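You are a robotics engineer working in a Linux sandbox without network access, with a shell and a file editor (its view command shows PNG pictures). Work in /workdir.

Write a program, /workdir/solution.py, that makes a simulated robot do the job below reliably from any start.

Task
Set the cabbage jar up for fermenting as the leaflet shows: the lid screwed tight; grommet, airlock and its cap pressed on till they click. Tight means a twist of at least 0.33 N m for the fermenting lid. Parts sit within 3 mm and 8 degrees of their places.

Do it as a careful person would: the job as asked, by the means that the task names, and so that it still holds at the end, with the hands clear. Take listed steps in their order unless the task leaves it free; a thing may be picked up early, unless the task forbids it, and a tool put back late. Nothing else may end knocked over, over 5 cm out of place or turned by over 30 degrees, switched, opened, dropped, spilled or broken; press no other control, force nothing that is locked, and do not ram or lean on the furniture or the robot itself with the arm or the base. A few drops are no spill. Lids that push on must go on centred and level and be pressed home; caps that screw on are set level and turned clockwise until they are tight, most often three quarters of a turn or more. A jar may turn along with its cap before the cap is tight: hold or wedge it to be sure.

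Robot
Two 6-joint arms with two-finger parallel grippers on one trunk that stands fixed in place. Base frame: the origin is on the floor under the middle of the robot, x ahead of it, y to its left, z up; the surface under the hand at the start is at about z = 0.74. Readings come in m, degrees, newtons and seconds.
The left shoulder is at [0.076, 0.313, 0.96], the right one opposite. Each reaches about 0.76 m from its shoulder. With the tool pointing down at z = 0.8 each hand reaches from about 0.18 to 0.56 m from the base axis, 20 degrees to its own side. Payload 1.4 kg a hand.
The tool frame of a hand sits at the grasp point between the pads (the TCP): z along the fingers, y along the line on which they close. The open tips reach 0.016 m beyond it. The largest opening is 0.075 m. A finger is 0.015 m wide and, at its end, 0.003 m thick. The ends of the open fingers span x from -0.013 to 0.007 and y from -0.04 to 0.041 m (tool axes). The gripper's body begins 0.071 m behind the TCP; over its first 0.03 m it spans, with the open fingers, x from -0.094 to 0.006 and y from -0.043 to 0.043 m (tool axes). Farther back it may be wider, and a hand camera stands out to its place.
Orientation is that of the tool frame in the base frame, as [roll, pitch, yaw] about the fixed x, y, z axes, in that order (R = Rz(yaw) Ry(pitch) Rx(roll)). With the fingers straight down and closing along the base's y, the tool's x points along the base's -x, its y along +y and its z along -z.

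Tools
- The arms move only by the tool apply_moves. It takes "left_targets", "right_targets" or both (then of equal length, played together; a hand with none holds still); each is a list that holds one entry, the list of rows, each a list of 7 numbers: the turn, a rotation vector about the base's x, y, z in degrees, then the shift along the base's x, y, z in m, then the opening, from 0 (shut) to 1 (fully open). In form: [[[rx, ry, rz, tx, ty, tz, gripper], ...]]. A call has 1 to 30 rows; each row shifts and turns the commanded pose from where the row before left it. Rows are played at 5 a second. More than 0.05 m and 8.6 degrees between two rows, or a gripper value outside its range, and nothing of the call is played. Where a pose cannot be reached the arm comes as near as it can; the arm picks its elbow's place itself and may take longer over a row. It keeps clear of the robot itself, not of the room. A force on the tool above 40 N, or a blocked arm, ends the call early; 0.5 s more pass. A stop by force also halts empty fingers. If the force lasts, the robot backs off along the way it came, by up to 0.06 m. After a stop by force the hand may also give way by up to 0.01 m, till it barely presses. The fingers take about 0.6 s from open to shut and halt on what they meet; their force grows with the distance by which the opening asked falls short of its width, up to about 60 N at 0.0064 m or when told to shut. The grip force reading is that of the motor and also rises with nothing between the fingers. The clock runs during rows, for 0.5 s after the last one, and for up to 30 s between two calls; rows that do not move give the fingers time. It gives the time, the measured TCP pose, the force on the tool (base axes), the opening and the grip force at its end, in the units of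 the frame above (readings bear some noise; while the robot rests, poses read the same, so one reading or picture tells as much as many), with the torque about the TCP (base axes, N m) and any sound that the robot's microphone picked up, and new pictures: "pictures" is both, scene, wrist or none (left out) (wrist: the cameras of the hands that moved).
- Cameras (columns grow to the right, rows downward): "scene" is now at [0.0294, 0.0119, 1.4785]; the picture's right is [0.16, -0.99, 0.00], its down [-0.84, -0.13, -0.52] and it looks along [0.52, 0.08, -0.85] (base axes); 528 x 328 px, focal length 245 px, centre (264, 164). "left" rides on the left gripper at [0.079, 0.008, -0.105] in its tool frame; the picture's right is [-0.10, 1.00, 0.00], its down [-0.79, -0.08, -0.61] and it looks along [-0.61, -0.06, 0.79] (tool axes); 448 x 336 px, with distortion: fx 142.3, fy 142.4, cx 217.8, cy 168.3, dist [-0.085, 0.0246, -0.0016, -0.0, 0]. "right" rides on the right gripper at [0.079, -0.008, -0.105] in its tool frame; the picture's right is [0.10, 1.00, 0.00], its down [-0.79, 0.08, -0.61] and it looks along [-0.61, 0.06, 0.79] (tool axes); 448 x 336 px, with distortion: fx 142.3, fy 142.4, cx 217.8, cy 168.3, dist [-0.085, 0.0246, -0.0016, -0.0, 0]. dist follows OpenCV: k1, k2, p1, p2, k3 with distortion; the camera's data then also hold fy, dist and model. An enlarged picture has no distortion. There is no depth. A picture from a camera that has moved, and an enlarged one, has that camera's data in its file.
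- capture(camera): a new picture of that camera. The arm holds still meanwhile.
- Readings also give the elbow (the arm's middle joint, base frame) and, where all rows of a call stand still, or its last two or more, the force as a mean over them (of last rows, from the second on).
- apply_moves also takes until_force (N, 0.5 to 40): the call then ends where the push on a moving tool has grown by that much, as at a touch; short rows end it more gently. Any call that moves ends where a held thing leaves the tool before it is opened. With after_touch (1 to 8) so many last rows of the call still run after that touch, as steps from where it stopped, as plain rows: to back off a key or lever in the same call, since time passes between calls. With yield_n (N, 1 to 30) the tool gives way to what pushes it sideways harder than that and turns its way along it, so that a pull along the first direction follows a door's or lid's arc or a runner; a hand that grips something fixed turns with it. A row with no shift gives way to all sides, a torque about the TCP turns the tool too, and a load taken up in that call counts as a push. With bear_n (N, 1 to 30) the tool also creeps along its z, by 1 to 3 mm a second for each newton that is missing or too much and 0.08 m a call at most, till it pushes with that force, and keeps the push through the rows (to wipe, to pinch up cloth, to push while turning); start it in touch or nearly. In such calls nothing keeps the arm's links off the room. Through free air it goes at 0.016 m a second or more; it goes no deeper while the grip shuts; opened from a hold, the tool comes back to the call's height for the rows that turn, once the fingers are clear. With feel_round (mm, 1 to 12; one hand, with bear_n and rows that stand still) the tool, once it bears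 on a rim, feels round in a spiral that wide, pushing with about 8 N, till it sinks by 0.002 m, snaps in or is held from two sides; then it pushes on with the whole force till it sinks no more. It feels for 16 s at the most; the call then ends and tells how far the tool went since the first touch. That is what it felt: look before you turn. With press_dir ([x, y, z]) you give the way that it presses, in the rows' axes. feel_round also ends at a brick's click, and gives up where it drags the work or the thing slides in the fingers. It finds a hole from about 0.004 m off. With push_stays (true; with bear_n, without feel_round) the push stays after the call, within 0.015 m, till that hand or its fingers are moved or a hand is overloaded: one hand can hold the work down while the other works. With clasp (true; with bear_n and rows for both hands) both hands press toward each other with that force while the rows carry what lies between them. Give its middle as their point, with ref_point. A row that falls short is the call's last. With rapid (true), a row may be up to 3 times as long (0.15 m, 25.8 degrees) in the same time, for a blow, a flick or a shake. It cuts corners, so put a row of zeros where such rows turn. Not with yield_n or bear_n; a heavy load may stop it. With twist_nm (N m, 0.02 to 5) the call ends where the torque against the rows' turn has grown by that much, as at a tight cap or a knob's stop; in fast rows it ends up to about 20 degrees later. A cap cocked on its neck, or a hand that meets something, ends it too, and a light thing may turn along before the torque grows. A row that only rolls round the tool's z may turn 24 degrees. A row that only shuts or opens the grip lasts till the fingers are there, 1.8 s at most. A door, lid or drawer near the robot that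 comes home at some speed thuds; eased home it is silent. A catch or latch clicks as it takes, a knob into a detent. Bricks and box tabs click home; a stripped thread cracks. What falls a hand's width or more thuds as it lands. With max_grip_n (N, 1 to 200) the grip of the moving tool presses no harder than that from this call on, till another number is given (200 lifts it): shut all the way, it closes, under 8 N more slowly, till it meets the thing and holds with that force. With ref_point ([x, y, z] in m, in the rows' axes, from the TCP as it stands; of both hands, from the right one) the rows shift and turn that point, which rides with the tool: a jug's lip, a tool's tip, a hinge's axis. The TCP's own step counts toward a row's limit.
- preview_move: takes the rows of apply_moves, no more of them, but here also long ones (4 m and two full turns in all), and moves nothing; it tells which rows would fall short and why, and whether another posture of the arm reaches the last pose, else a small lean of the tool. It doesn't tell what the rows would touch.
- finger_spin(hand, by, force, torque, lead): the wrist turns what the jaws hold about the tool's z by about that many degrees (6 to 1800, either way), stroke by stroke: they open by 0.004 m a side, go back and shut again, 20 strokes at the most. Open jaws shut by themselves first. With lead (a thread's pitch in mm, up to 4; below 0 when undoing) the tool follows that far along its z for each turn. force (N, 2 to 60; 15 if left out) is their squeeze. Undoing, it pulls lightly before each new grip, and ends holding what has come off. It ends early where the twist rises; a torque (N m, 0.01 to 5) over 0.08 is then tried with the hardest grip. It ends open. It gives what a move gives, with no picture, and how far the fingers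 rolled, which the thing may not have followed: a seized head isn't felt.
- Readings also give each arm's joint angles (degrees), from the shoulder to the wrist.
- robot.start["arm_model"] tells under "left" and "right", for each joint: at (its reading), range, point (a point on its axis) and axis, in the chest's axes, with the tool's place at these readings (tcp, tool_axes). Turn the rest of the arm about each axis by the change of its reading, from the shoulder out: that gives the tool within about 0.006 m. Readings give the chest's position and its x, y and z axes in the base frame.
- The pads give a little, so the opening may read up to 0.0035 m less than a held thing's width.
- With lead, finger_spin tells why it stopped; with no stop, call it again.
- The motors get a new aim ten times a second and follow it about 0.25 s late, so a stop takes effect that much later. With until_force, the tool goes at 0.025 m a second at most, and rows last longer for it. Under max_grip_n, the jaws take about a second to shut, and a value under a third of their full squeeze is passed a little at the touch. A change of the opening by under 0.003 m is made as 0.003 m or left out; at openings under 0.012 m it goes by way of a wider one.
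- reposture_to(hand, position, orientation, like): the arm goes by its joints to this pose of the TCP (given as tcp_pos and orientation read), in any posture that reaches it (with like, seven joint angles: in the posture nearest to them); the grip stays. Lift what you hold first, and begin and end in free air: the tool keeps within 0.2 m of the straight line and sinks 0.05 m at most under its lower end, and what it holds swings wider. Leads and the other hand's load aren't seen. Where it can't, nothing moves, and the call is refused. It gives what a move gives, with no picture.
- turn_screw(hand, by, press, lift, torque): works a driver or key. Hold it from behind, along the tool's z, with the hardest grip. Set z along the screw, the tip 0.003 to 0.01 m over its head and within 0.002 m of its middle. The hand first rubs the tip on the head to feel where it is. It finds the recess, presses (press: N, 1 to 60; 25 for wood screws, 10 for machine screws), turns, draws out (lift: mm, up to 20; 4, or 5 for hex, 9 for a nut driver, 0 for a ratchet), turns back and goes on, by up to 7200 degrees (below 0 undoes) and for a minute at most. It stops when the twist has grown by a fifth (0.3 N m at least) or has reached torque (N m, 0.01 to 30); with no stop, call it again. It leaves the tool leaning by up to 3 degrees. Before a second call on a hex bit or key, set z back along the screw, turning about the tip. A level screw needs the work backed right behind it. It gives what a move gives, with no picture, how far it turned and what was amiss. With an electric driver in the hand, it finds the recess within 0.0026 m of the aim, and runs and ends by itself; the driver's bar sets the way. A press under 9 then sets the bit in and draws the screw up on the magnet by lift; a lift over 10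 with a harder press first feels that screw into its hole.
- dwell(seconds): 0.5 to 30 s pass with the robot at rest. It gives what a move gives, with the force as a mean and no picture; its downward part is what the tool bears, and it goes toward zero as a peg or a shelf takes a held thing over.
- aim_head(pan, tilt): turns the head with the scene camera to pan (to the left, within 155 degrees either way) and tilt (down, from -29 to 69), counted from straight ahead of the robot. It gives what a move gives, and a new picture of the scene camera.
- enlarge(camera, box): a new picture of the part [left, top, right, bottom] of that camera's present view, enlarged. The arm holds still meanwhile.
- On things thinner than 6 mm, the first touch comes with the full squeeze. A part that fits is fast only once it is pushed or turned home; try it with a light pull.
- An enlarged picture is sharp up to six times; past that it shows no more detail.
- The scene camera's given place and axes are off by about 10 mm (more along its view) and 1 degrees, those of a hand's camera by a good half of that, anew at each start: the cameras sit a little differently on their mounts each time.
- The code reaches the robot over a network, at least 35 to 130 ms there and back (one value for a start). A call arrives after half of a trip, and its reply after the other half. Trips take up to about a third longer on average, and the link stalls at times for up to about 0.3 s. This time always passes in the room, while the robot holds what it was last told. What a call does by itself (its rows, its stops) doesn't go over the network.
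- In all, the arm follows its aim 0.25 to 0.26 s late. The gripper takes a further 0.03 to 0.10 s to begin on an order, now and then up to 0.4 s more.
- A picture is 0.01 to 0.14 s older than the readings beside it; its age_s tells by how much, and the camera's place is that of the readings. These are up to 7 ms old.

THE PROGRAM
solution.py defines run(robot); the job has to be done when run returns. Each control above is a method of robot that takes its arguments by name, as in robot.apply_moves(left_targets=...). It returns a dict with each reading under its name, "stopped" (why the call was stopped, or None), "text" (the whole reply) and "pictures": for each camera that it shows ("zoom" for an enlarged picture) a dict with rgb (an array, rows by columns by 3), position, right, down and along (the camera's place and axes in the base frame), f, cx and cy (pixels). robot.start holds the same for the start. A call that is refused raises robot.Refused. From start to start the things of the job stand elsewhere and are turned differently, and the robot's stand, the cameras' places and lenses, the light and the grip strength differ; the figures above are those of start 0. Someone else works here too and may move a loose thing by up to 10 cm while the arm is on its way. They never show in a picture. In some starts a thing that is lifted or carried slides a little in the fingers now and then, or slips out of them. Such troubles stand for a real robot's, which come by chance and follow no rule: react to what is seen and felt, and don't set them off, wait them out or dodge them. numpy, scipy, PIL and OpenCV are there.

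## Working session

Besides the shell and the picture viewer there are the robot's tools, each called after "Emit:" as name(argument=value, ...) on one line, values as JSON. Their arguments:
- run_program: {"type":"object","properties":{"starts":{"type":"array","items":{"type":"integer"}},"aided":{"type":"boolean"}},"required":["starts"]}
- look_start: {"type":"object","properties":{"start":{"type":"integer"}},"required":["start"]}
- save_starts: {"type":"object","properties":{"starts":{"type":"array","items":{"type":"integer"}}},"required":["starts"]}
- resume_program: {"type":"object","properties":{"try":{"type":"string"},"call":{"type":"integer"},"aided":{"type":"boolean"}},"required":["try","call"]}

Start 0 reads:
t: 0.0
left_tcp_pos: [0.2406, 0.4857, 1.0276]
left_orientation: [179.0, -0.7, -179.2]
left_contact_force: [-0.1, 0.7, -0.3]
left_wrist_torque: [-0.01, -0.01, -0.03]
left_width: 0.0749
left_finger_force: 0.0
left_joint angles: [-38.9, 5.1, 0.0, 88.5, 86.3, 91.2, -38.1]
left_elbow: [0.094, 0.327, 1.2231]
right_tcp_pos: [0.2789, -0.4327, 1.0001]
right_orientation: [179.0, -1.0, 179.2]
right_contact_force: [-0.7, -1.0, 0.8]
right_wrist_torque: [0.02, -0.05, 0.0]
right_width: 0.0749
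right_finger_force: 0.0
right_joint angles: [-27.2, 6.2, 0.0, 93.7, 81.4, 89.5, -26.4]
right_elbow: [0.1029, -0.3221, 1.2219]
chest position: [0.0001, 0.0002, 0.96]
chest axes: [[1.0, 0.0004, 0.0], [-0.0004, 1.0, 0.0], [0.0, 0.0, 1.0]]
head pan, tilt: [9.0, 58.5]
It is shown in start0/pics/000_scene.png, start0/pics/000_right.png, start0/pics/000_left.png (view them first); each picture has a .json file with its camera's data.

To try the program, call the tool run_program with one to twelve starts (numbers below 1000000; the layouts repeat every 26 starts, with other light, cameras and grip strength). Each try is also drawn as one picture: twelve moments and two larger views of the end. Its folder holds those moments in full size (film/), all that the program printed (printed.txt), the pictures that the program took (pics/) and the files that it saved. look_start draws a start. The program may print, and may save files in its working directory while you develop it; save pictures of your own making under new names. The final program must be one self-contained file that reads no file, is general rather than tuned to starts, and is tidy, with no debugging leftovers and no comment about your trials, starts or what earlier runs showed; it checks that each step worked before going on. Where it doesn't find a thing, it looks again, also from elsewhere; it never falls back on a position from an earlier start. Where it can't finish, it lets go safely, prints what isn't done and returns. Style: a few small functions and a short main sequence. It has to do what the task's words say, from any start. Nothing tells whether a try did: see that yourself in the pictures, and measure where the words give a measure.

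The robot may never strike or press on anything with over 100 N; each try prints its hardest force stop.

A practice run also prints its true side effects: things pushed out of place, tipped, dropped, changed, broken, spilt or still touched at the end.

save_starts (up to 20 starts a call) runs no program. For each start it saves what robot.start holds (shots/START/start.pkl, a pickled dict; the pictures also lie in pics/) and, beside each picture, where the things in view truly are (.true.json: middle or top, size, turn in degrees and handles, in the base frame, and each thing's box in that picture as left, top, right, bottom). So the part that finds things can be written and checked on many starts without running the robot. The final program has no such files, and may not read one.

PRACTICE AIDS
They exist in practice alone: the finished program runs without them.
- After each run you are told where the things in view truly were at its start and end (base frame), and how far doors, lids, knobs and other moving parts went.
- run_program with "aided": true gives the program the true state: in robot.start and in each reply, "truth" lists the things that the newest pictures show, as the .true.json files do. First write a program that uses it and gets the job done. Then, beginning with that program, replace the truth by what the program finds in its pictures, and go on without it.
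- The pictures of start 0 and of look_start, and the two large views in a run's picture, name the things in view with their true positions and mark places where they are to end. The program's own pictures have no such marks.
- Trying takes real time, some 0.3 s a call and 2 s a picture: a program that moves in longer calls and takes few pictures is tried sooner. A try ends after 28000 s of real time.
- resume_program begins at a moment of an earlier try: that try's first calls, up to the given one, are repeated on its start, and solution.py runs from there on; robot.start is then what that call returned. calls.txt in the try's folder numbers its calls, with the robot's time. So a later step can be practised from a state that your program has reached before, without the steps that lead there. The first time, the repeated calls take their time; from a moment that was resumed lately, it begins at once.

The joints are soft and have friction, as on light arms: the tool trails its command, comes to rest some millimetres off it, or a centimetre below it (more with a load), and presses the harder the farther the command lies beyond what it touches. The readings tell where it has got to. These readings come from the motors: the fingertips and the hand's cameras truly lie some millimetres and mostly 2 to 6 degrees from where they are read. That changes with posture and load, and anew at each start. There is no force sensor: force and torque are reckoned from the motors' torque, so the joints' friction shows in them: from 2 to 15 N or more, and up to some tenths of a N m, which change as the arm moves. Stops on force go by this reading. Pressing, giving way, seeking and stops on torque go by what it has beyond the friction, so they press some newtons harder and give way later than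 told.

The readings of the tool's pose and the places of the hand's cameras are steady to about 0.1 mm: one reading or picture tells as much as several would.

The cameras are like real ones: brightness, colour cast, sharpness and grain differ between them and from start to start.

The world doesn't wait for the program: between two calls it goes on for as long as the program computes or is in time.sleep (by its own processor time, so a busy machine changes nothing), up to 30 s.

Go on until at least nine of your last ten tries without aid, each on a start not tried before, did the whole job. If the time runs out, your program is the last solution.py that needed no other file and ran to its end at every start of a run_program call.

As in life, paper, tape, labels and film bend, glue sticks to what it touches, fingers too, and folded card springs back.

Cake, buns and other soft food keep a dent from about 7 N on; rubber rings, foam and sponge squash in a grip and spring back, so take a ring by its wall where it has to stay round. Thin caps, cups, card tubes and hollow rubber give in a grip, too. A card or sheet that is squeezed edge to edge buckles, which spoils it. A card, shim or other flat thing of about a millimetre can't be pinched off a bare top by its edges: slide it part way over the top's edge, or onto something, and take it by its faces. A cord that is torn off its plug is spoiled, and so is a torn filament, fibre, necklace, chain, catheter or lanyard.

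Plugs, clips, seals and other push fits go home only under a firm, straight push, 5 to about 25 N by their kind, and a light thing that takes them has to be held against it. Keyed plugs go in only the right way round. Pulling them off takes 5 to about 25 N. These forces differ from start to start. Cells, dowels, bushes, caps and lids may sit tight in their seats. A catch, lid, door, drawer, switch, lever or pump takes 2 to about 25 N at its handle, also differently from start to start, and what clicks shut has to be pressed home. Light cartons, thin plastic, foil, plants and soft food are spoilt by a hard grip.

```bash
cd /workdir; ls -laR . | head -50; cat start0/pics/*.json
```

```text
.:
total 16
drwxr-xr-x  4 agent agent 4096 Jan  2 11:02 .
drwxr-xr-x 22 root  root  4096 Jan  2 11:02 ..
drwxr-xr-x  2 agent agent 4096 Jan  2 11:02 pics
drwxr-xr-x  3 agent agent 4096 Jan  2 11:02 start0

./pics:
total 8
drwxr-xr-x 2 agent agent 4096 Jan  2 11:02 .
drwxr-xr-x 4 agent agent 4096 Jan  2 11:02 ..

./start0:
total 12
drwxr-xr-x 3 agent agent 4096 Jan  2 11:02 .
drwxr-xr-x 4 agent agent 4096 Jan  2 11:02 ..
drwxr-xr-x 2 agent agent 4096 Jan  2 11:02 pics

./start0/pics:
total 704
drwxr-xr-x 2 agent agent   4096 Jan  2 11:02 .
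drwxr-xr-x 3 agent agent   4096 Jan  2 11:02 ..
-rw-r--r-- 1 agent agent    275 Jan  1  1970 000_left.json
-rw-r--r-- 1 agent agent 236213 Jan  1  1970 000_left.png
-rw-r--r-- 1 agent agent    275 Jan  1  1970 000_right.json
-rw-r--r-- 1 agent agent 220964 Jan  1  1970 000_right.png
-rw-r--r-- 1 agent agent    197 Jan  1  1970 000_scene.json
-rw-r--r-- 1 agent agent 240143 Jan  1  1970 000_scene.png
{"position": [0.1615, 0.4904, 1.1325], "right": [0.0817, 0.9965, 0.0156], "down": [0.7964, -0.0746, 0.6002], "along": [0.5993, -0.0366, -0.7997], "f": 142.3, "cx": 217.8, "cy": 168.3, "fy": 142.4, "dist": [-0.085, 0.0246, -0.0016, -0.0, 0], "model": "radial", "age_s": 0.038}{"position": [0.2007, -0.4421, 1.1052], "right": [-0.0862, 0.9961, 0.0199], "down": [0.7984, 0.0572, 0.5995], "along": [0.5959, 0.0676, -0.8002], "f": 142.3, "cx": 217.8, "cy": 168.3, "fy": 142.4, "dist": [-0.085, 0.0246, -0.0016, -0.0, 0], "model": "radial", "age_s": 0.053}{"position": [0.0294, 0.0119, 1.4785], "right": [0.1562, -0.9877, 0.0], "down": [-0.8418, -0.1331, -0.5232], "along": [0.5168, 0.0817, -0.8522], "f": 244.8, "cx": 264.0, "cy": 164.0, "age_s": 0.05}
```

View /workdir/start0/pics/000_scene.png

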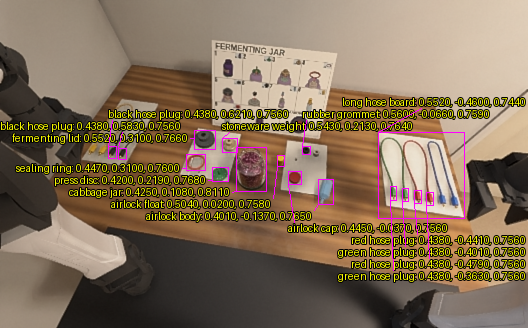

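View /workdir/start0/pics/000_right.png

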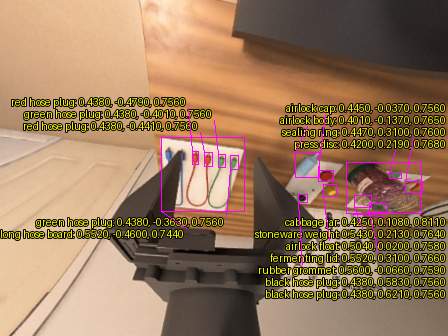

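View /workdir/start0/pics/000_left.png

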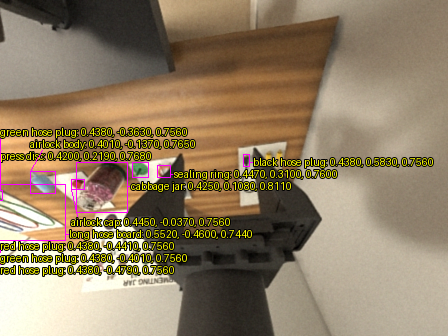

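```bash
cd /workdir; cat > solution.py <<'E'
import numpy as np
from PIL import Image
def run(robot):
    print({k:v for k,v in robot.start.items() if k not in('pictures',)})
    for i,b in enumerate([[205,35,345,125],[208,50,278,90],[268,50,340,95],[208,80,278,120],[268,80,340,125],[175,120,265,190],[225,130,310,200],[270,135,350,210]]):
        r=robot.enlarge(camera='scene',box=b)
        print(r['text'], r['pictures']['zoom']['rgb'].shape)
E
nproc; free -g; python -c "import cv2,scipy,numpy;print(cv2.__version__,scipy.__version__,numpy.__version__)"; pip list 2>/dev/null
```

```text
2
               total        used        free      shared  buff/cache   available
Mem:               3           0           3           0           0           3
Swap:              0           0           0
4.12.0 1.16.1 2.3.5
```

Emit:
run_program(starts=[0], aided=true)

```text
start 0: the program ran to its end; ended at 1 s after 8 calls; force stops 0; side effects: none; picture: runs/001_start0/film.png
truly, at the start (base frame, m): cabbage jar middle [0.425, 0.108, 0.811], turned 18.0 degrees; press disc middle [0.42, 0.219, 0.768], turned 166.0 degrees; stoneware weight middle [0.543, 0.213, 0.764], turned -166.0 degrees; sealing ring middle [0.447, 0.31, 0.76], turned -90.0 degrees; airlock float middle [0.504, 0.02, 0.758], turned 168.0 degrees; fermenting lid middle [0.552, 0.31, 0.766], turned -90.0 degrees; rubber grommet middle [0.56, -0.066, 0.759], turned -40.0 degrees; airlock body middle [0.401, -0.137, 0.765], turned -102.0 degrees; airlock cap middle [0.445, -0.037, 0.756], turned 62.0 degrees; red hose plug middle [0.438, -0.441, 0.756], turned 5.0 degrees; green hose plug middle [0.438, -0.401, 0.756], turned -15.0 degrees; red hose plug middle [0.438,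 -0.479, 0.756], turned -19.0 degrees; green hose plug middle [0.438, -0.363, 0.756], turned 10.0 degrees; black hose plug middle [0.438, 0.583, 0.756], turned -37.0 degrees; black hose plug middle [0.438, 0.621, 0.756], turned 36.0 degrees; long hose board middle [0.552, -0.46, 0.744], turned -90.0 degrees
truly, at the end (base frame, m): cabbage jar middle [0.425, 0.108, 0.811], turned 18.0 degrees; press disc middle [0.42, 0.219, 0.768], turned 166.0 degrees; stoneware weight middle [0.543, 0.213, 0.764], turned -166.0 degrees; sealing ring middle [0.447, 0.31, 0.76], turned -90.0 degrees; airlock float middle [0.504, 0.02, 0.758], turned 168.0 degrees; fermenting lid middle [0.552, 0.31, 0.766], turned -90.0 degrees; rubber grommet middle [0.56, -0.066, 0.759], turned -40.0 degrees; airlock body middle [0.401, -0.137, 0.765], turned -102.0 degrees; airlock cap middle [0.445, -0.037, 0.756], turned 62.0 degrees; red hose plug middle [0.438, -0.441, 0.756], turned 5.0 degrees; green hose plug middle [0.438, -0.401, 0.756], turned -15.0 degrees; red hose plug middle [0.438, -0.479, 0.756], turned -19.0 degrees; green hose plug middle [0.438, -0.363, 0.756], turned 10.0 degrees; black hose plug middle [0.438, 0.583, 0.756], turned -37.0 degrees; black hose plug middle [0.438, 0.621, 0.756], turned 36.0 degrees; long hose board middle [0.552, -0.46, 0.744], turned -90.0 degrees
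ntre': [0.438, -0.363, 0.756], 'size': [0.016, 0.018, 0.04], 'yaw': 10.0, 'tilt': 90, 'foot_top_z': [0.748, 0.764]}, {'name': 'black hose plug', 'centre': [0.438, 0.583, 0.756], 'size': [0.016, 0.018, 0.04], 'yaw': -37.0, 'tilt': 90, 'foot_top_z': [0.748, 0.764]}, {'name': 'black hose plug', 'centre': [0.438, 0.621, 0.756], 'size': [0.016, 0.018, 0.04], 'yaw': 36.0, 'tilt': 90, 'foot_top_z': [0.748, 0.764]}, {'name': 'long hose board', 'centre': [0.552, -0.46, 0.744], 'size': [0.24, 0.31, 0.008], 'yaw': -90.0, 'tilt': 0, 'foot_top_z': [0.74, 0.748]}], 'arm_model': {'left': {'at': [-38.92, 5.12, 0.0, 88.52, 86.33, 91.2, -38.13], 'range': [[-148.0, 173.0], [-88.0, 118.0], [0.0, 0.0], [2.0, 175.0], [-88.0, 88.0], [2.0, 178.0], [-118.0, 118.0]], 'point': [[0.06, 0.3, -0.0409], [0.0756, 0.3125, 0.0], [0.0756, 0.3125, 0.0], [0.0939, 0.3273, 0.2629], [0.2871, 0.4833, 0.3072], [0.3179, 0.5082, 0.2333], [0.2867, 0.484, 0.198]], 'axis': [[0.0, 0.0, -1.0], [-0.6282, 0.7781, 0.0], [0.0, 0.0, 0.0], [-0.6282, 0.7781, 0.0], [-0.6282, 0.7781, 0.0], [0.7781, 0.6282, 0.0004], [0.0128, -0.0165, 0.9998]], 'slides': [False, False, False, False, False, False, False], 'tcp': [0.241, 0.4855, 0.0675], 'tool_axes': [[-0.9998, -0.0139, 0.0126], [-0.0137, 0.9998, 0.0167], [-0.0128, 0.0165, -0.9998]]}, 'right': {'at': [-27.19, 6.19, 0.0, 93.67, 81.45, 89.5, -26.41], 'range': [[-148.0, 173.0], [-88.0, 118.0], [0.0, 0.0], [2.0, 175.0], [-88.0, 88.0], [2.0, 178.0], [-118.0, 118.0]], 'point': [[0.06, -0.3, -0.0409], [0.0778, -0.3091, 0.0], [0.0778, -0.3091, 0.0], [0.1031, -0.3221, 0.2625], [0.327, -0.4371, 0.2796], [0.3606, -0.4544, 0.2047], [0.3249, -0.4357, 0.1703]], 'axis': [[0.0, 0.0, 1.0], [0.457, 0.8895, 0.0], [0.0, 0.0, 0.0], [0.457, 0.8895, 0.0], [0.457, 0.8895, 0.0], [-0.8892, 0.4569, 0.023], [-0.0165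, 0.0183, -0.9997]], 'slides': [False, False, False, False, False, False, False], 'tcp': [0.2787, -0.4328, 0.0401], 'tool_axes': [[-0.9998, 0.0137, 0.0167], [0.014, 0.9997, 0.018], [-0.0165, 0.0183, -0.9997]]}}}
3.64 times; it has an f, cx and cy of its own (328, 528, 3)
7.54 times; it has an f, cx and cy of its own (328, 528, 3)
7.29 times; it has an f, cx and cy of its own (328, 528, 3)
7.54 times; it has an f, cx and cy of its own (328, 528, 3)
7.29 times; it has an f, cx and cy of its own (328, 528, 3)
4.69 times; it has an f, cx and cy of its own (328, 528, 3)
4.69 times; it has an f, cx and cy of its own (328, 528, 3)
4.37 times; it has an f, cx and cy of its own (328, 528, 3)
```

Emit:
save_starts(starts=[0,1,2,3,4,5,6,7,8,9,10,11,12,13,14,15])

```text
shots/0: start.pkl, pics/000_scene.true.json, pics/000_right.true.json, pics/000_left.true.json
shots/1: start.pkl, pics/000_scene.true.json, pics/000_right.true.json, pics/000_left.true.json
shots/2: start.pkl, pics/000_scene.true.json, pics/000_right.true.json, pics/000_left.true.json
shots/3: start.pkl, pics/000_scene.true.json, pics/000_right.true.json, pics/000_left.true.json
shots/4: start.pkl, pics/000_scene.true.json, pics/000_right.true.json, pics/000_left.true.json
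shots/5: start.pkl, pics/000_scene.true.json, pics/000_right.true.json, pics/000_left.true.json
shots/6: start.pkl, pics/000_scene.true.json, pics/000_right.true.json, pics/000_left.true.json
shots/7: start.pkl, pics/000_scene.true.json, pics/000_right.true.json, pics/000_left.true.json
shots/8: start.pkl, pics/000_scene.true.json, pics/000_right.true.json, pics/000_left.true.json
shots/9: start.pkl, pics/000_scene.true.json, pics/000_right.true.json, pics/000_left.true.json
shots/10: start.pkl, pics/000_scene.true.json, pics/000_right.true.json, pics/000_left.true.json
shots/11: start.pkl, pics/000_scene.true.json, pics/000_right.true.json, pics/000_left.true.json
shots/12: start.pkl, pics/000_scene.true.json, pics/000_right.true.json, pics/000_left.true.json
shots/13: start.pkl, pics/000_scene.true.json, pics/000_right.true.json, pics/000_left.true.json
shots/14: start.pkl, pics/000_scene.true.json, pics/000_right.true.json, pics/000_left.true.json
shots/15: start.pkl, pics/000_scene.true.json, pics/000_right.true.json, pics/000_left.true.json
```

```bash
cd /workdir; ls -R runs/001_start0; cat shots/0/pics/000_scene.true.json; python -c "
from PIL import Image
import glob
fs=sorted(glob.glob('runs/001_start0/pics/*zoom*.png'))
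print(fs)
def sheet(fs,out,n=2):
    ims=[Image.open(f) for f in fs]
    w,h=ims[0].size
    S=Image.new('RGB',(w*n,h*((len(ims)+n-1)//n)))
    for i,m in enumerate(ims): S.paste(m,(i%n*w,i//n*h))
    S.save(out)
sheet(fs[1:5],'pics/a.png'); sheet([fs[0]]+fs[5:],'pics/b.png')
"
```

```text
runs/001_start0:
calls.txt
film
film.png
pics
printed.txt
solution.py

runs/001_start0/film:
00_0s.png
01_0s.png
02_0s.png
03_0s.png
04_0s.png
05_0s.png
06_1s.png
07_1s.png
08_1s.png
09_1s.png
10_1s.png
11_1s.png

runs/001_start0/pics:
000_left.json
000_left.png
000_right.json
000_right.png
000_scene.json
000_scene.png
001_zoom.json
001_zoom.png
002_zoom.json
002_zoom.png
003_zoom.json
003_zoom.png
004_zoom.json
004_zoom.png
005_zoom.json
005_zoom.png
006_zoom.json
006_zoom.png
007_zoom.json
007_zoom.png
008_zoom.json
008_zoom.png
{"time_s": 0.0, "things": [{"name": "cabbage jar", "centre": [0.425, 0.108, 0.811], "size": [0.095, 0.095, 0.142], "yaw": 18.0, "tilt": 0, "foot_top_z": [0.74, 0.882], "box": [236, 147, 266, 191]}, {"name": "press disc", "centre": [0.42, 0.219, 0.768], "size": [0.055, 0.055, 0.04], "yaw": 166.0, "tilt": 0, "foot_top_z": [0.748, 0.788], "box": [212, 167, 228, 181]}, {"name": "stoneware weight", "centre": [0.543, 0.213, 0.764], "size": [0.052, 0.049, 0.033], "yaw": -166.0, "tilt": 0, "foot_top_z": [0.748, 0.781], "box": [222, 138, 237, 152]}, {"name": "sealing ring", "centre": [0.447, 0.31, 0.76], "size": [0.065, 0.064, 0.008], "yaw": -90.0, "tilt": 0, "foot_top_z": [0.756, 0.763], "box": [186, 154, 205, 170]}, {"name": "airlock float", "centre": [0.504, 0.02, 0.758], "size": [0.024, 0.024, 0.036], "yaw": 168.0, "tilt": 0, "foot_top_z": [0.74, 0.776], "box": [277, 155, 284, 166]}, {"name": "fermenting lid", "centre": [0.552, 0.31, 0.766], "size": [0.075, 0.075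, 0.036], "yaw": -90.0, "tilt": 0, "foot_top_z": [0.748, 0.784], "box": [194, 130, 215, 149]}, {"name": "rubber grommet", "centre": [0.56, -0.066, 0.759], "size": [0.028, 0.027, 0.022], "yaw": -40.0, "tilt": 0, "foot_top_z": [0.748, 0.77], "box": [302, 146, 310, 154]}, {"name": "airlock body", "centre": [0.401, -0.137, 0.765], "size": [0.036, 0.036, 0.084], "yaw": -102.0, "tilt": 90, "foot_top_z": [0.743, 0.787], "box": [318, 179, 333, 204]}, {"name": "airlock cap", "centre": [0.445, -0.037, 0.756], "size": [0.041, 0.041, 0.016], "yaw": 62.0, "tilt": 0, "foot_top_z": [0.748, 0.764], "box": [288, 171, 301, 184]}, {"name": "red hose plug", "centre": [0.438, -0.441, 0.756], "size": [0.016, 0.018, 0.04], "yaw": 5.0, "tilt": 90, "foot_top_z": [0.748, 0.764], "box": [414, 190, 421, 203]}, {"name": "green hose plug", "centre": [0.438, -0.401, 0.756], "size": [0.016, 0.018, 0.04], "yaw": -15.0, "tilt": 90, "foot_top_z": [0.748, 0.764], "box": [402, 188, 408, 201]}, {"name": "red hose plug", "centre": [0.438, -0.479, 0.756], "size": [0.016, 0.018, 0.04], "yaw": -19.0, "tilt": 90, "foot_top_z": [0.748, 0.764], "box": [426, 192, 433, 205]}, {"name": "green hose plug", "centre": [0.438, -0.363, 0.756], "size": [0.016, 0.018, 0.04], "yaw": 10.0, "tilt": 90, "foot_top_z": [0.748, 0.764], "box": [390, 186, 396, 200]}, {"name": "black hose plug", "centre": [0.438, 0.583, 0.756], "size": [0.016, 0.018, 0.04], "yaw": -37.0, "tilt": 90, "foot_top_z": [0.748, 0.764], "box": [118, 148, 126, 159]}, {"name": "black hose plug", "centre": [0.438, 0.621, 0.756], "size": [0.016, 0.018, 0.04], "yaw": 36.0, "tilt": 90, "foot_top_z": [0.748, 0.764], "box": [108, 146, 116, 158]}, {"name": "long hose board", "centre": [0.552, -0.46, 0.744], "size": [0.24, 0.31, 0.008], "yaw": -90.0, "tilt": 0, "foot_top_z":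 [0.74, 0.748], "box": [378, 132, 464, 218]}]}['runs/001_start0/pics/001_zoom.png', 'runs/001_start0/pics/002_zoom.png', 'runs/001_start0/pics/003_zoom.png', 'runs/001_start0/pics/004_zoom.png', 'runs/001_start0/pics/005_zoom.png', 'runs/001_start0/pics/006_zoom.png', 'runs/001_start0/pics/007_zoom.png', 'runs/001_start0/pics/008_zoom.png']
```

View /workdir/pics/a.png

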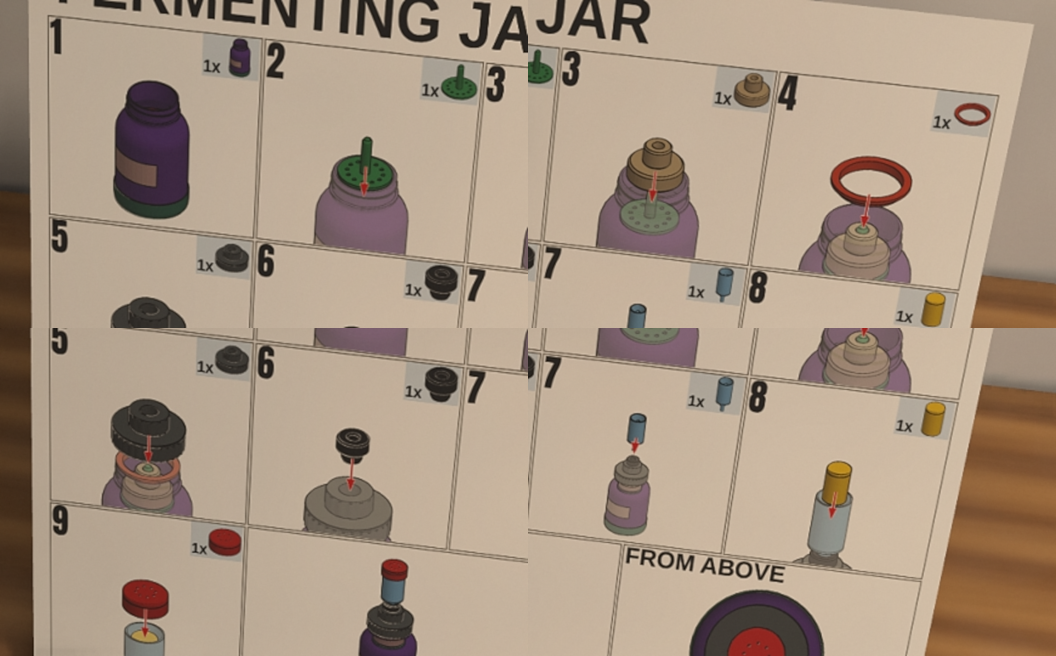

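View /workdir/pics/b.png

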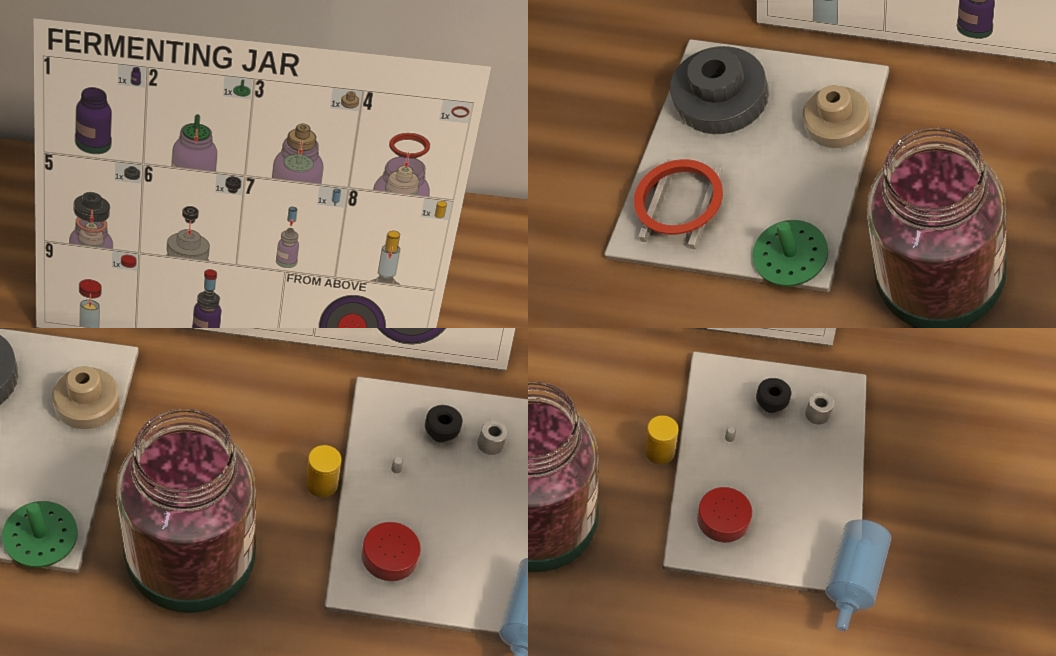

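View /workdir/runs/001_start0/film.png

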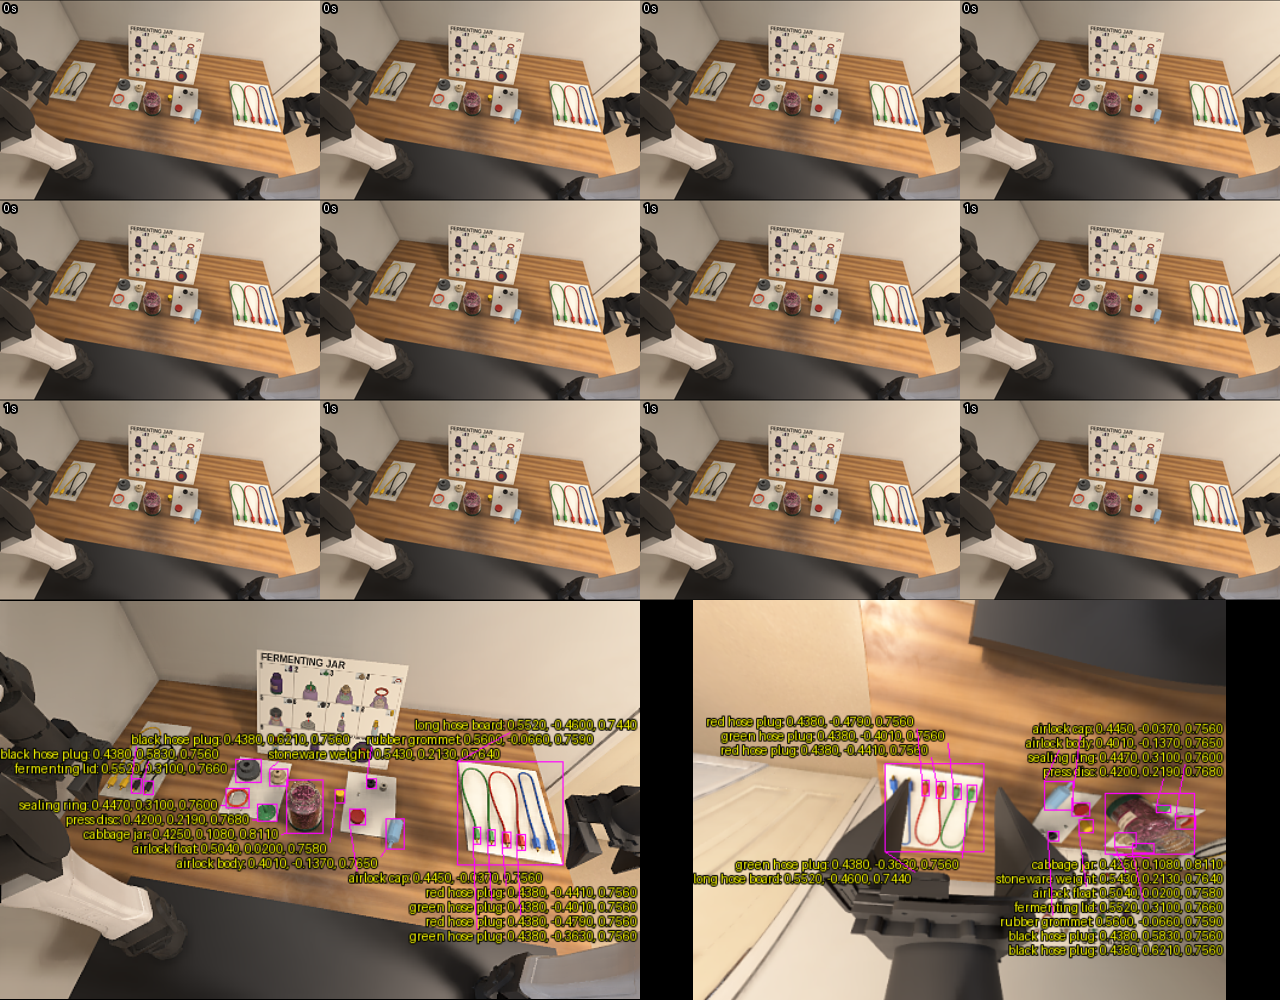

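```bash
cd /workdir; cat > sheet.py <<'E'
import sys,glob
from PIL import Image, ImageDraw
def sheet(fs,out,n=2,scale=1,crop=None):
    ims=[Image.open(f).convert('RGB') for f in fs]
    if crop: ims=[m.crop(crop) for m in ims]
    if scale!=1: ims=[m.resize((int(m.width*scale),int(m.height*scale)),Image.LANCZOS) for m in ims]
    w=max(m.width for m in ims);h=max(m.height for m in ims)
    S=Image.new('RGB',(w*n,h*((len(ims)+n-1)//n)))
    for i,m in enumerate(ims):
        S.paste(m,(i%n*w,i//n*h))
        ImageDraw.Draw(S).text((i%n*w+2,i//n*h+2),'/'.join(fs[i].split('/')[-3::2])[-30:],fill=(255,255,0))
    S.save(out)
if __name__=='__main__':
    sheet(sys.argv[4:],sys.argv[1],int(sys.argv[2]),float(sys.argv[3]))
E
python sheet.py pics/a.png 3 1 shots/{1..12}/pics/000_scene.png
python - <<'E'
import json,pickle
for s in range(16):
    t=json.load(open(f'shots/{s}/pics/000_scene.true.json'))['things']
    st=pickle.load(open(f'shots/{s}/start.pkl','rb'))
    print(s, st['left_tcp_pos'], st['right_tcp_pos'], st['pictures']['scene']['position'],st['pictures']['scene']['f'])
    for x in t:
        if 'hose' in x['name']: continue
        print('   ',x['name'],x['centre'],x['size'],x['yaw'],x['tilt'],x['foot_top_z'])
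print(st.keys())
E
```

```text
0 [0.2406, 0.4857, 1.0276] [0.2789, -0.4327, 1.0001] [0.0294 0.0119 1.4785] 244.8
    cabbage jar [0.425, 0.108, 0.811] [0.095, 0.095, 0.142] 18.0 0 [0.74, 0.882]
    press disc [0.42, 0.219, 0.768] [0.055, 0.055, 0.04] 166.0 0 [0.748, 0.788]
    stoneware weight [0.543, 0.213, 0.764] [0.052, 0.049, 0.033] -166.0 0 [0.748, 0.781]
    sealing ring [0.447, 0.31, 0.76] [0.065, 0.064, 0.008] -90.0 0 [0.756, 0.763]
    airlock float [0.504, 0.02, 0.758] [0.024, 0.024, 0.036] 168.0 0 [0.74, 0.776]
    fermenting lid [0.552, 0.31, 0.766] [0.075, 0.075, 0.036] -90.0 0 [0.748, 0.784]
    rubber grommet [0.56, -0.066, 0.759] [0.028, 0.027, 0.022] -40.0 0 [0.748, 0.77]
    airlock body [0.401, -0.137, 0.765] [0.036, 0.036, 0.084] -102.0 90 [0.743, 0.787]
    airlock cap [0.445, -0.037, 0.756] [0.041, 0.041, 0.016] 62.0 0 [0.748, 0.764]
1 [0.2703, 0.4534, 1.0184] [0.3118, -0.1243, 1.0015] [0.0315 0.0113 1.4806] 255.3
    cabbage jar [0.446, 0.048, 0.811] [0.095, 0.095, 0.142] 17.0 0 [0.74, 0.882]
    press disc [0.39, 0.163, 0.767] [0.055, 0.055, 0.04] -76.0 17 [0.738, 0.796]
    stoneware weight [0.556, 0.151, 0.764] [0.052, 0.049, 0.033] -73.0 0 [0.748, 0.781]
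    sealing ring [0.447, 0.26, 0.76] [0.065, 0.064, 0.008] -90.0 0 [0.756, 0.763]
    airlock float [0.404, -0.1, 0.766] [0.024, 0.024, 0.036] 53.0 0 [0.748, 0.784]
    fermenting lid [0.56, 0.309, 0.766] [0.075, 0.075, 0.036] -73.0 13 [0.738, 0.793]
    rubber grommet [0.582, -0.147, 0.759] [0.028, 0.027, 0.022] -54.0 0 [0.748, 0.77]
    airlock body [0.483, -0.216, 0.757] [0.036, 0.036, 0.084] -91.0 90 [0.735, 0.779]
    airlock cap [0.462, -0.155, 0.756] [0.041, 0.041, 0.016] -90.0 0 [0.748, 0.764]
    airlock board [0.502, -0.12, 0.753] [0.15, 0.21, 0.027] -90.0 0 [0.74, 0.767]
2 [0.2645, 0.4668, 0.9991] [0.2573, -0.0955, 1.0027] [ 0.0358 -0.0029  1.4845] 209.5
    cabbage jar [0.511, 0.063, 0.811] [0.095, 0.095, 0.142] -17.0 0 [0.74, 0.882]
    press disc [0.447, 0.175, 0.768] [0.055, 0.055, 0.04] -90.0 0 [0.748, 0.788]
    stoneware weight [0.534, 0.172, 0.764] [0.052, 0.049, 0.033] 123.0 0 [0.748, 0.781]
    sealing ring [0.447, 0.26, 0.76] [0.065, 0.064, 0.008] -90.0 0 [0.756, 0.763]
    airlock float [0.603, -0.031, 0.758] [0.024, 0.024, 0.036] -31.0 0 [0.74, 0.776]
    fermenting lid [0.541, 0.287, 0.766] [0.075, 0.075, 0.036] -1.0 0 [0.748, 0.784]
    rubber grommet [0.386, -0.162, 0.751] [0.028, 0.027, 0.022] -112.0 0 [0.74, 0.762]
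    airlock body [0.641, -0.186, 0.757] [0.036, 0.036, 0.084] -110.0 90 [0.735, 0.779]
    airlock cap [0.41, -0.039, 0.753] [0.041, 0.041, 0.016] 147.0 15 [0.738, 0.768]
    airlock board [0.502, -0.12, 0.753] [0.15, 0.21, 0.027] -90.0 0 [0.74, 0.767]
3 [0.268, 0.4496, 0.9971] [0.2897, -0.1599, 1.0018] [0.032  0.0106 1.4811] 243.9
    cabbage jar [0.537, 0.042, 0.811] [0.095, 0.095, 0.142] 146.0 0 [0.74, 0.882]
    press disc [0.414, 0.161, 0.768] [0.055, 0.055, 0.04] 23.0 0 [0.748, 0.788]
    stoneware weight [0.543, 0.205, 0.764] [0.052, 0.049, 0.033] -100.0 0 [0.748, 0.781]
    sealing ring [0.447, 0.26, 0.76] [0.065, 0.064, 0.008] -90.0 0 [0.756, 0.763]
    airlock float [0.437, -0.187, 0.766] [0.024, 0.024, 0.036] 28.0 0 [0.748, 0.784]
    fermenting lid [0.596, 0.316, 0.763] [0.075, 0.075, 0.036] -166.0 8 [0.738, 0.787]
    rubber grommet [0.579, -0.206, 0.752] [0.028, 0.027, 0.022] 176.0 65 [0.736, 0.769]
    airlock body [0.622, -0.074, 0.758] [0.036, 0.036, 0.084] 0.0 90 [0.732, 0.783]
    airlock cap [0.386, -0.08, 0.753] [0.041, 0.041, 0.016] -107.0 16 [0.738, 0.768]
    airlock board [0.502, -0.12, 0.753] [0.15, 0.21, 0.027] -90.0 0 [0.74, 0.767]
4 [0.268, 0.4528, 0.9991] [0.2524, -0.4709, 0.9987] [0.0377 0.0171 1.4889] 270.0
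    cabbage jar [0.444, 0.06, 0.811] [0.095, 0.095, 0.142] 99.0 0 [0.74, 0.882]
    press disc [0.447, 0.175, 0.768] [0.055, 0.055, 0.04] -90.0 0 [0.748, 0.788]
    stoneware weight [0.582, 0.149, 0.764] [0.052, 0.049, 0.033] 77.0 0 [0.748, 0.781]
    sealing ring [0.447, 0.26, 0.76] [0.065, 0.064, 0.008] -90.0 0 [0.756, 0.763]
    airlock float [0.416, -0.142, 0.766] [0.024, 0.024, 0.036] -16.0 0 [0.748, 0.784]
    fermenting lid [0.533, 0.276, 0.766] [0.075, 0.075, 0.036] 173.0 0 [0.748, 0.784]
    rubber grommet [0.439, -0.057, 0.759] [0.028, 0.027, 0.022] 170.0 0 [0.748, 0.77]
    airlock body [0.477, -0.105, 0.766] [0.036, 0.036, 0.084] -66.0 90 [0.748, 0.784]
    airlock cap [0.491, -0.206, 0.753] [0.041, 0.041, 0.016] 2.0 15 [0.74, 0.767]
5 [0.3307, 0.2201, 1.0017] [0.3091, -0.1216, 1.0013] [0.0221 0.0263 1.4754] 211.2
    cabbage jar [0.424, 0.107, 0.811] [0.095, 0.095, 0.142] -176.0 0 [0.74, 0.882]
    press disc [0.462, 0.22, 0.768] [0.055, 0.055, 0.04] -45.0 0 [0.748, 0.788]
    stoneware weight [0.557, 0.225, 0.764] [0.052, 0.049, 0.033] -90.0 0 [0.748, 0.781]
    sealing ring [0.447, 0.31, 0.76] [0.065, 0.064, 0.008] -90.0 0 [0.756, 0.763]
    airlock float [0.621, -0.082, 0.759] [0.024, 0.024, 0.036] -83.0 61 [0.738, 0.781]
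    fermenting lid [0.552, 0.31, 0.766] [0.075, 0.075, 0.036] -90.0 0 [0.748, 0.784]
    rubber grommet [0.387, -0.029, 0.751] [0.028, 0.027, 0.022] 26.0 0 [0.74, 0.762]
    airlock body [0.466, -0.078, 0.766] [0.036, 0.036, 0.084] 21.0 90 [0.748, 0.784]
    airlock cap [0.515, 0.012, 0.754] [0.041, 0.041, 0.016] 8.0 19 [0.739, 0.769]
    jar weight board [0.502, 0.27, 0.748] [0.17, 0.21, 0.016] -90.0 0 [0.74, 0.756]
    airlock board [0.502, -0.07, 0.753] [0.15, 0.21, 0.027] -90.0 0 [0.74, 0.767]
6 [0.2946, 0.1559, 1.002] [0.3098, -0.1245, 1.0017] [0.026  0.0216 1.4775] 201.1
    cabbage jar [0.465, 0.095, 0.811] [0.095, 0.095, 0.142] 135.0 0 [0.74, 0.882]
    press disc [0.437, 0.216, 0.768] [0.055, 0.055, 0.04] -2.0 0 [0.748, 0.788]
    stoneware weight [0.571, 0.21, 0.764] [0.052, 0.049, 0.033] -134.0 0 [0.748, 0.781]
    sealing ring [0.447, 0.31, 0.76] [0.065, 0.064, 0.008] -90.0 0 [0.756, 0.763]
    airlock float [0.401, -0.165, 0.752] [0.024, 0.024, 0.036] -21.0 89 [0.736, 0.768]
    fermenting lid [0.541, 0.359, 0.766] [0.075, 0.075, 0.036] -163.0 13 [0.738, 0.793]
    rubber grommet [0.531, -0.05, 0.759] [0.028, 0.027, 0.022] 5.0 1 [0.748, 0.77]
    airlock body [0.472, 0.026, 0.757] [0.036, 0.036, 0.084] 75.0 90 [0.735, 0.779]
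    airlock cap [0.495, -0.15, 0.755] [0.041, 0.041, 0.016] 157.0 21 [0.738, 0.772]
    airlock board [0.502, -0.07, 0.753] [0.15, 0.21, 0.027] -90.0 0 [0.74, 0.767]
    jar weight board [0.502, 0.27, 0.748] [0.17, 0.21, 0.016] -90.0 0 [0.74, 0.756]
7 [0.2556, 0.4708, 0.9989] [0.267, -0.4497, 0.9971] [0.0154 0.0356 1.4736] 220.1
    cabbage jar [0.457, 0.094, 0.811] [0.095, 0.095, 0.142] 176.0 0 [0.74, 0.882]
    press disc [0.447, 0.225, 0.768] [0.055, 0.055, 0.04] -90.0 0 [0.748, 0.788]
    stoneware weight [0.546, 0.201, 0.764] [0.052, 0.049, 0.033] 88.0 0 [0.748, 0.781]
    sealing ring [0.447, 0.31, 0.76] [0.065, 0.064, 0.008] -90.0 0 [0.756, 0.763]
    airlock float [0.408, -0.131, 0.766] [0.024, 0.024, 0.036] -57.0 0 [0.748, 0.784]
    fermenting lid [0.568, 0.34, 0.766] [0.075, 0.075, 0.036] 35.0 0 [0.748, 0.784]
    rubber grommet [0.46, 0.013, 0.752] [0.028, 0.027, 0.022] 27.0 59 [0.73, 0.774]
    airlock body [0.509, -0.089, 0.766] [0.036, 0.036, 0.084] -75.0 90 [0.748, 0.784]
    airlock cap [0.477, -0.147, 0.756] [0.041, 0.041, 0.016] 178.0 0 [0.748, 0.764]
8 [0.2718, 0.4491, 0.9957] [0.3079, -0.1339, 1.0014] [0.0296 0.0171 1.4797] 241.4
    cabbage jar [0.482, 0.045, 0.811] [0.095, 0.095, 0.142] -90.0 0 [0.74, 0.882]
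    press disc [0.437, 0.177, 0.768] [0.055, 0.055, 0.04] 110.0 0 [0.748, 0.788]
    stoneware weight [0.577, 0.14, 0.764] [0.052, 0.049, 0.033] 63.0 0 [0.748, 0.781]
    sealing ring [0.447, 0.26, 0.76] [0.065, 0.064, 0.008] -90.0 0 [0.756, 0.763]
    airlock float [0.491, -0.159, 0.766] [0.024, 0.024, 0.036] -180.0 0 [0.748, 0.784]
    fermenting lid [0.559, 0.32, 0.764] [0.075, 0.075, 0.036] 139.0 9 [0.737, 0.79]
    rubber grommet [0.524, -0.07, 0.76] [0.028, 0.027, 0.022] -70.0 6 [0.747, 0.773]
    airlock body [0.589, -0.087, 0.766] [0.036, 0.036, 0.084] -90.0 90 [0.748, 0.784]
    airlock cap [0.431, -0.167, 0.756] [0.041, 0.041, 0.016] 154.0 0 [0.748, 0.764]
    airlock board [0.502, -0.12, 0.753] [0.15, 0.21, 0.027] -90.0 0 [0.74, 0.767]
9 [0.2412, 0.4868, 1.0027] [0.2574, -0.0961, 1.0006] [0.0308 0.0174 1.481 ] 265.0
    cabbage jar [0.481, 0.11, 0.811] [0.095, 0.095, 0.142] 105.0 0 [0.74, 0.882]
    press disc [0.462, 0.234, 0.768] [0.055, 0.055, 0.04] 5.0 0 [0.748, 0.788]
    stoneware weight [0.557, 0.225, 0.764] [0.052, 0.049, 0.033] -90.0 0 [0.748, 0.781]
    sealing ring [0.447, 0.31, 0.76] [0.065, 0.064, 0.008] -90.0 0 [0.756, 0.763]
    airlock float [0.407, -0.004, 0.766] [0.024, 0.024, 0.036] -32.0 0 [0.748, 0.784]
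    fermenting lid [0.552, 0.31, 0.766] [0.075, 0.075, 0.036] -90.0 0 [0.748, 0.784]
    rubber grommet [0.48, -0.063, 0.759] [0.028, 0.027, 0.022] 88.0 0 [0.748, 0.77]
    airlock body [0.576, -0.072, 0.766] [0.036, 0.036, 0.084] 56.0 90 [0.741, 0.791]
    airlock cap [0.576, -0.028, 0.756] [0.041, 0.041, 0.016] -117.0 0 [0.748, 0.764]
    airlock board [0.502, -0.07, 0.753] [0.15, 0.21, 0.027] -90.0 0 [0.74, 0.767]
10 [0.2218, 0.5029, 0.9979] [0.2681, -0.0488, 1.0012] [0.0254 0.0489 1.4904] 209.2
    cabbage jar [0.466, 0.164, 0.811] [0.095, 0.095, 0.142] -172.0 0 [0.74, 0.882]
    press disc [0.38, 0.281, 0.765] [0.055, 0.055, 0.04] 83.0 12 [0.739, 0.791]
    stoneware weight [0.573, 0.296, 0.764] [0.052, 0.049, 0.033] -37.0 0 [0.748, 0.781]
    sealing ring [0.447, 0.36, 0.76] [0.065, 0.064, 0.008] -90.0 0 [0.756, 0.763]
    airlock float [0.445, -0.049, 0.766] [0.024, 0.024, 0.036] -165.0 0 [0.748, 0.784]
    fermenting lid [0.557, 0.423, 0.763] [0.075, 0.075, 0.036] 96.0 9 [0.739, 0.788]
    rubber grommet [0.426, 0.046, 0.759] [0.028, 0.027, 0.022] -136.0 0 [0.748, 0.77]
    airlock body [0.534, -0.083, 0.766] [0.036, 0.036, 0.084] 25.0 89 [0.743, 0.788]
    airlock cap [0.572, 0.061, 0.755] [0.041, 0.041, 0.016] -95.0 20 [0.739, 0.77]
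    airlock board [0.502, -0.02, 0.753] [0.15, 0.21, 0.027] -90.0 0 [0.74, 0.767]
    jar weight board [0.502, 0.32, 0.748] [0.17, 0.21, 0.016] -90.0 0 [0.74, 0.756]
11 [0.2785, 0.4341, 0.9985] [0.287, -0.1662, 1.0013] [0.0338 0.0032 1.4823] 209.3
    cabbage jar [0.519, -0.015, 0.811] [0.095, 0.095, 0.142] -48.0 0 [0.74, 0.882]
    press disc [0.447, 0.125, 0.768] [0.055, 0.055, 0.04] -90.0 0 [0.748, 0.788]
    stoneware weight [0.56, 0.107, 0.764] [0.052, 0.049, 0.033] -78.0 0 [0.748, 0.781]
    sealing ring [0.447, 0.21, 0.76] [0.065, 0.064, 0.008] -90.0 0 [0.756, 0.763]
    airlock float [0.6, -0.149, 0.766] [0.024, 0.024, 0.036] 85.0 0 [0.748, 0.784]
    fermenting lid [0.562, 0.233, 0.766] [0.075, 0.075, 0.036] 172.0 0 [0.748, 0.784]
    rubber grommet [0.462, -0.111, 0.759] [0.028, 0.027, 0.022] 91.0 0 [0.748, 0.77]
    airlock body [0.527, -0.161, 0.766] [0.036, 0.036, 0.084] -39.0 90 [0.748, 0.784]
    airlock cap [0.442, -0.224, 0.756] [0.041, 0.041, 0.016] 56.0 0 [0.748, 0.764]
    airlock board [0.504, -0.172, 0.753] [0.15, 0.21, 0.027] -91.0 0 [0.74, 0.767]
12 [0.2646, 0.4599, 0.998] [0.3009, -0.1509, 1.002] [0.0293 0.0085 1.478 ] 241.2
    cabbage jar [0.507, 0.052, 0.811] [0.095, 0.095, 0.142] -1.0 0 [0.74, 0.882]
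    press disc [0.447, 0.175, 0.768] [0.055, 0.055, 0.04] -90.0 0 [0.748, 0.788]
    stoneware weight [0.557, 0.175, 0.764] [0.052, 0.049, 0.033] -90.0 0 [0.748, 0.781]
    sealing ring [0.447, 0.26, 0.76] [0.065, 0.064, 0.008] -90.0 0 [0.756, 0.763]
    airlock float [0.379, -0.145, 0.752] [0.024, 0.024, 0.036] 87.0 89 [0.736, 0.768]
    fermenting lid [0.552, 0.26, 0.766] [0.075, 0.075, 0.036] -90.0 0 [0.748, 0.784]
    rubber grommet [0.565, -0.072, 0.759] [0.028, 0.027, 0.022] -106.0 0 [0.748, 0.77]
    airlock body [0.56, -0.279, 0.758] [0.036, 0.036, 0.084] 95.0 90 [0.733, 0.783]
    airlock cap [0.477, -0.101, 0.756] [0.041, 0.041, 0.016] 51.0 0 [0.748, 0.764]
    airlock board [0.502, -0.12, 0.753] [0.15, 0.21, 0.027] -90.0 0 [0.74, 0.767]
13 [0.2678, 0.4514, 0.9989] [0.2941, -0.1618, 1.0005] [ 0.0316 -0.0091  1.4804] 245.6
    cabbage jar [0.521, 0.05, 0.811] [0.095, 0.095, 0.142] -83.0 0 [0.74, 0.882]
    press disc [0.421, 0.174, 0.768] [0.055, 0.055, 0.04] -107.0 0 [0.748, 0.788]
    stoneware weight [0.57, 0.156, 0.764] [0.052, 0.049, 0.033] 45.0 0 [0.748, 0.781]
    sealing ring [0.447, 0.26, 0.76] [0.065, 0.064, 0.008] -90.0 0 [0.756, 0.763]
    airlock float [0.605, -0.151, 0.766] [0.024, 0.024, 0.036] 168.0 0 [0.748, 0.784]
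    fermenting lid [0.552, 0.26, 0.766] [0.075, 0.075, 0.036] -90.0 0 [0.748, 0.784]
    rubber grommet [0.425, -0.055, 0.759] [0.028, 0.027, 0.022] -47.0 0 [0.748, 0.77]
    airlock body [0.522, -0.152, 0.766] [0.036, 0.036, 0.084] 154.0 90 [0.748, 0.784]
    airlock cap [0.392, -0.188, 0.753] [0.041, 0.041, 0.016] 10.0 14 [0.739, 0.767]
    airlock board [0.502, -0.12, 0.753] [0.15, 0.21, 0.027] -90.0 0 [0.74, 0.767]
14 [0.2716, 0.4468, 0.9994] [0.3059, -0.1381, 1.0028] [0.0304 0.0034 1.4787] 259.2
    cabbage jar [0.47, 0.037, 0.811] [0.095, 0.095, 0.142] -90.0 0 [0.74, 0.882]
    press disc [0.447, 0.175, 0.768] [0.055, 0.055, 0.04] -90.0 0 [0.748, 0.788]
    stoneware weight [0.523, 0.171, 0.764] [0.052, 0.049, 0.033] 24.0 0 [0.748, 0.781]
    sealing ring [0.447, 0.26, 0.76] [0.065, 0.064, 0.008] -90.0 0 [0.756, 0.763]
    airlock float [0.493, -0.223, 0.752] [0.024, 0.024, 0.036] -175.0 89 [0.736, 0.768]
    fermenting lid [0.564, 0.288, 0.766] [0.075, 0.075, 0.036] 46.0 0 [0.748, 0.784]
    rubber grommet [0.486, -0.093, 0.759] [0.028, 0.027, 0.022] -111.0 0 [0.748, 0.77]
    airlock body [0.514, -0.157, 0.766] [0.036, 0.036, 0.084] 173.0 90 [0.741, 0.791]
    airlock cap [0.381, -0.118, 0.753] [0.041, 0.041, 0.016] -123.0 13 [0.738, 0.767]
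    airlock board [0.502, -0.12, 0.753] [0.15, 0.21, 0.027] -90.0 0 [0.74, 0.767]
15 [0.2197, 0.4931, 1.0229] [0.2625, -0.0789, 1.0014] [0.0298 0.0135 1.4792] 243.8
    cabbage jar [0.452, 0.156, 0.811] [0.095, 0.095, 0.142] -2.0 0 [0.74, 0.882]
    press disc [0.384, 0.272, 0.765] [0.055, 0.055, 0.04] -14.0 13 [0.738, 0.792]
    stoneware weight [0.557, 0.275, 0.764] [0.052, 0.049, 0.033] -90.0 0 [0.748, 0.781]
    sealing ring [0.447, 0.36, 0.76] [0.065, 0.064, 0.008] -90.0 0 [0.756, 0.763]
    airlock float [0.381, 0.06, 0.758] [0.024, 0.024, 0.036] -134.0 0 [0.74, 0.776]
    fermenting lid [0.551, 0.413, 0.765] [0.075, 0.075, 0.036] -16.0 11 [0.738, 0.792]
    rubber grommet [0.416, -0.088, 0.759] [0.028, 0.027, 0.022] 150.0 0 [0.748, 0.77]
    airlock body [0.588, -0.079, 0.766] [0.036, 0.036, 0.084] 102.0 90 [0.748, 0.784]
    airlock cap [0.592, 0.028, 0.756] [0.041, 0.041, 0.016] 128.0 0 [0.748, 0.764]
    airlock board [0.502, -0.02, 0.753] [0.15, 0.21, 0.027] -90.0 0 [0.74, 0.767]
dict_keys(['stopped', 'text', 't', 'left_tcp_pos', 'left_orientation', 'left_contact_force', 'left_wrist_torque', 'left_width', 'left_finger_force', 'left_joint angles', 'left_elbow', 'right_tcp_pos', 'right_orientation', 'right_contact_force', 'right_wrist_torque', 'right_width', 'right_finger_force', 'right_joint angles', 'right_elbow', 'chest position', 'chest axes', 'head pan, tilt', 'pictures', 'arm_model'])
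```

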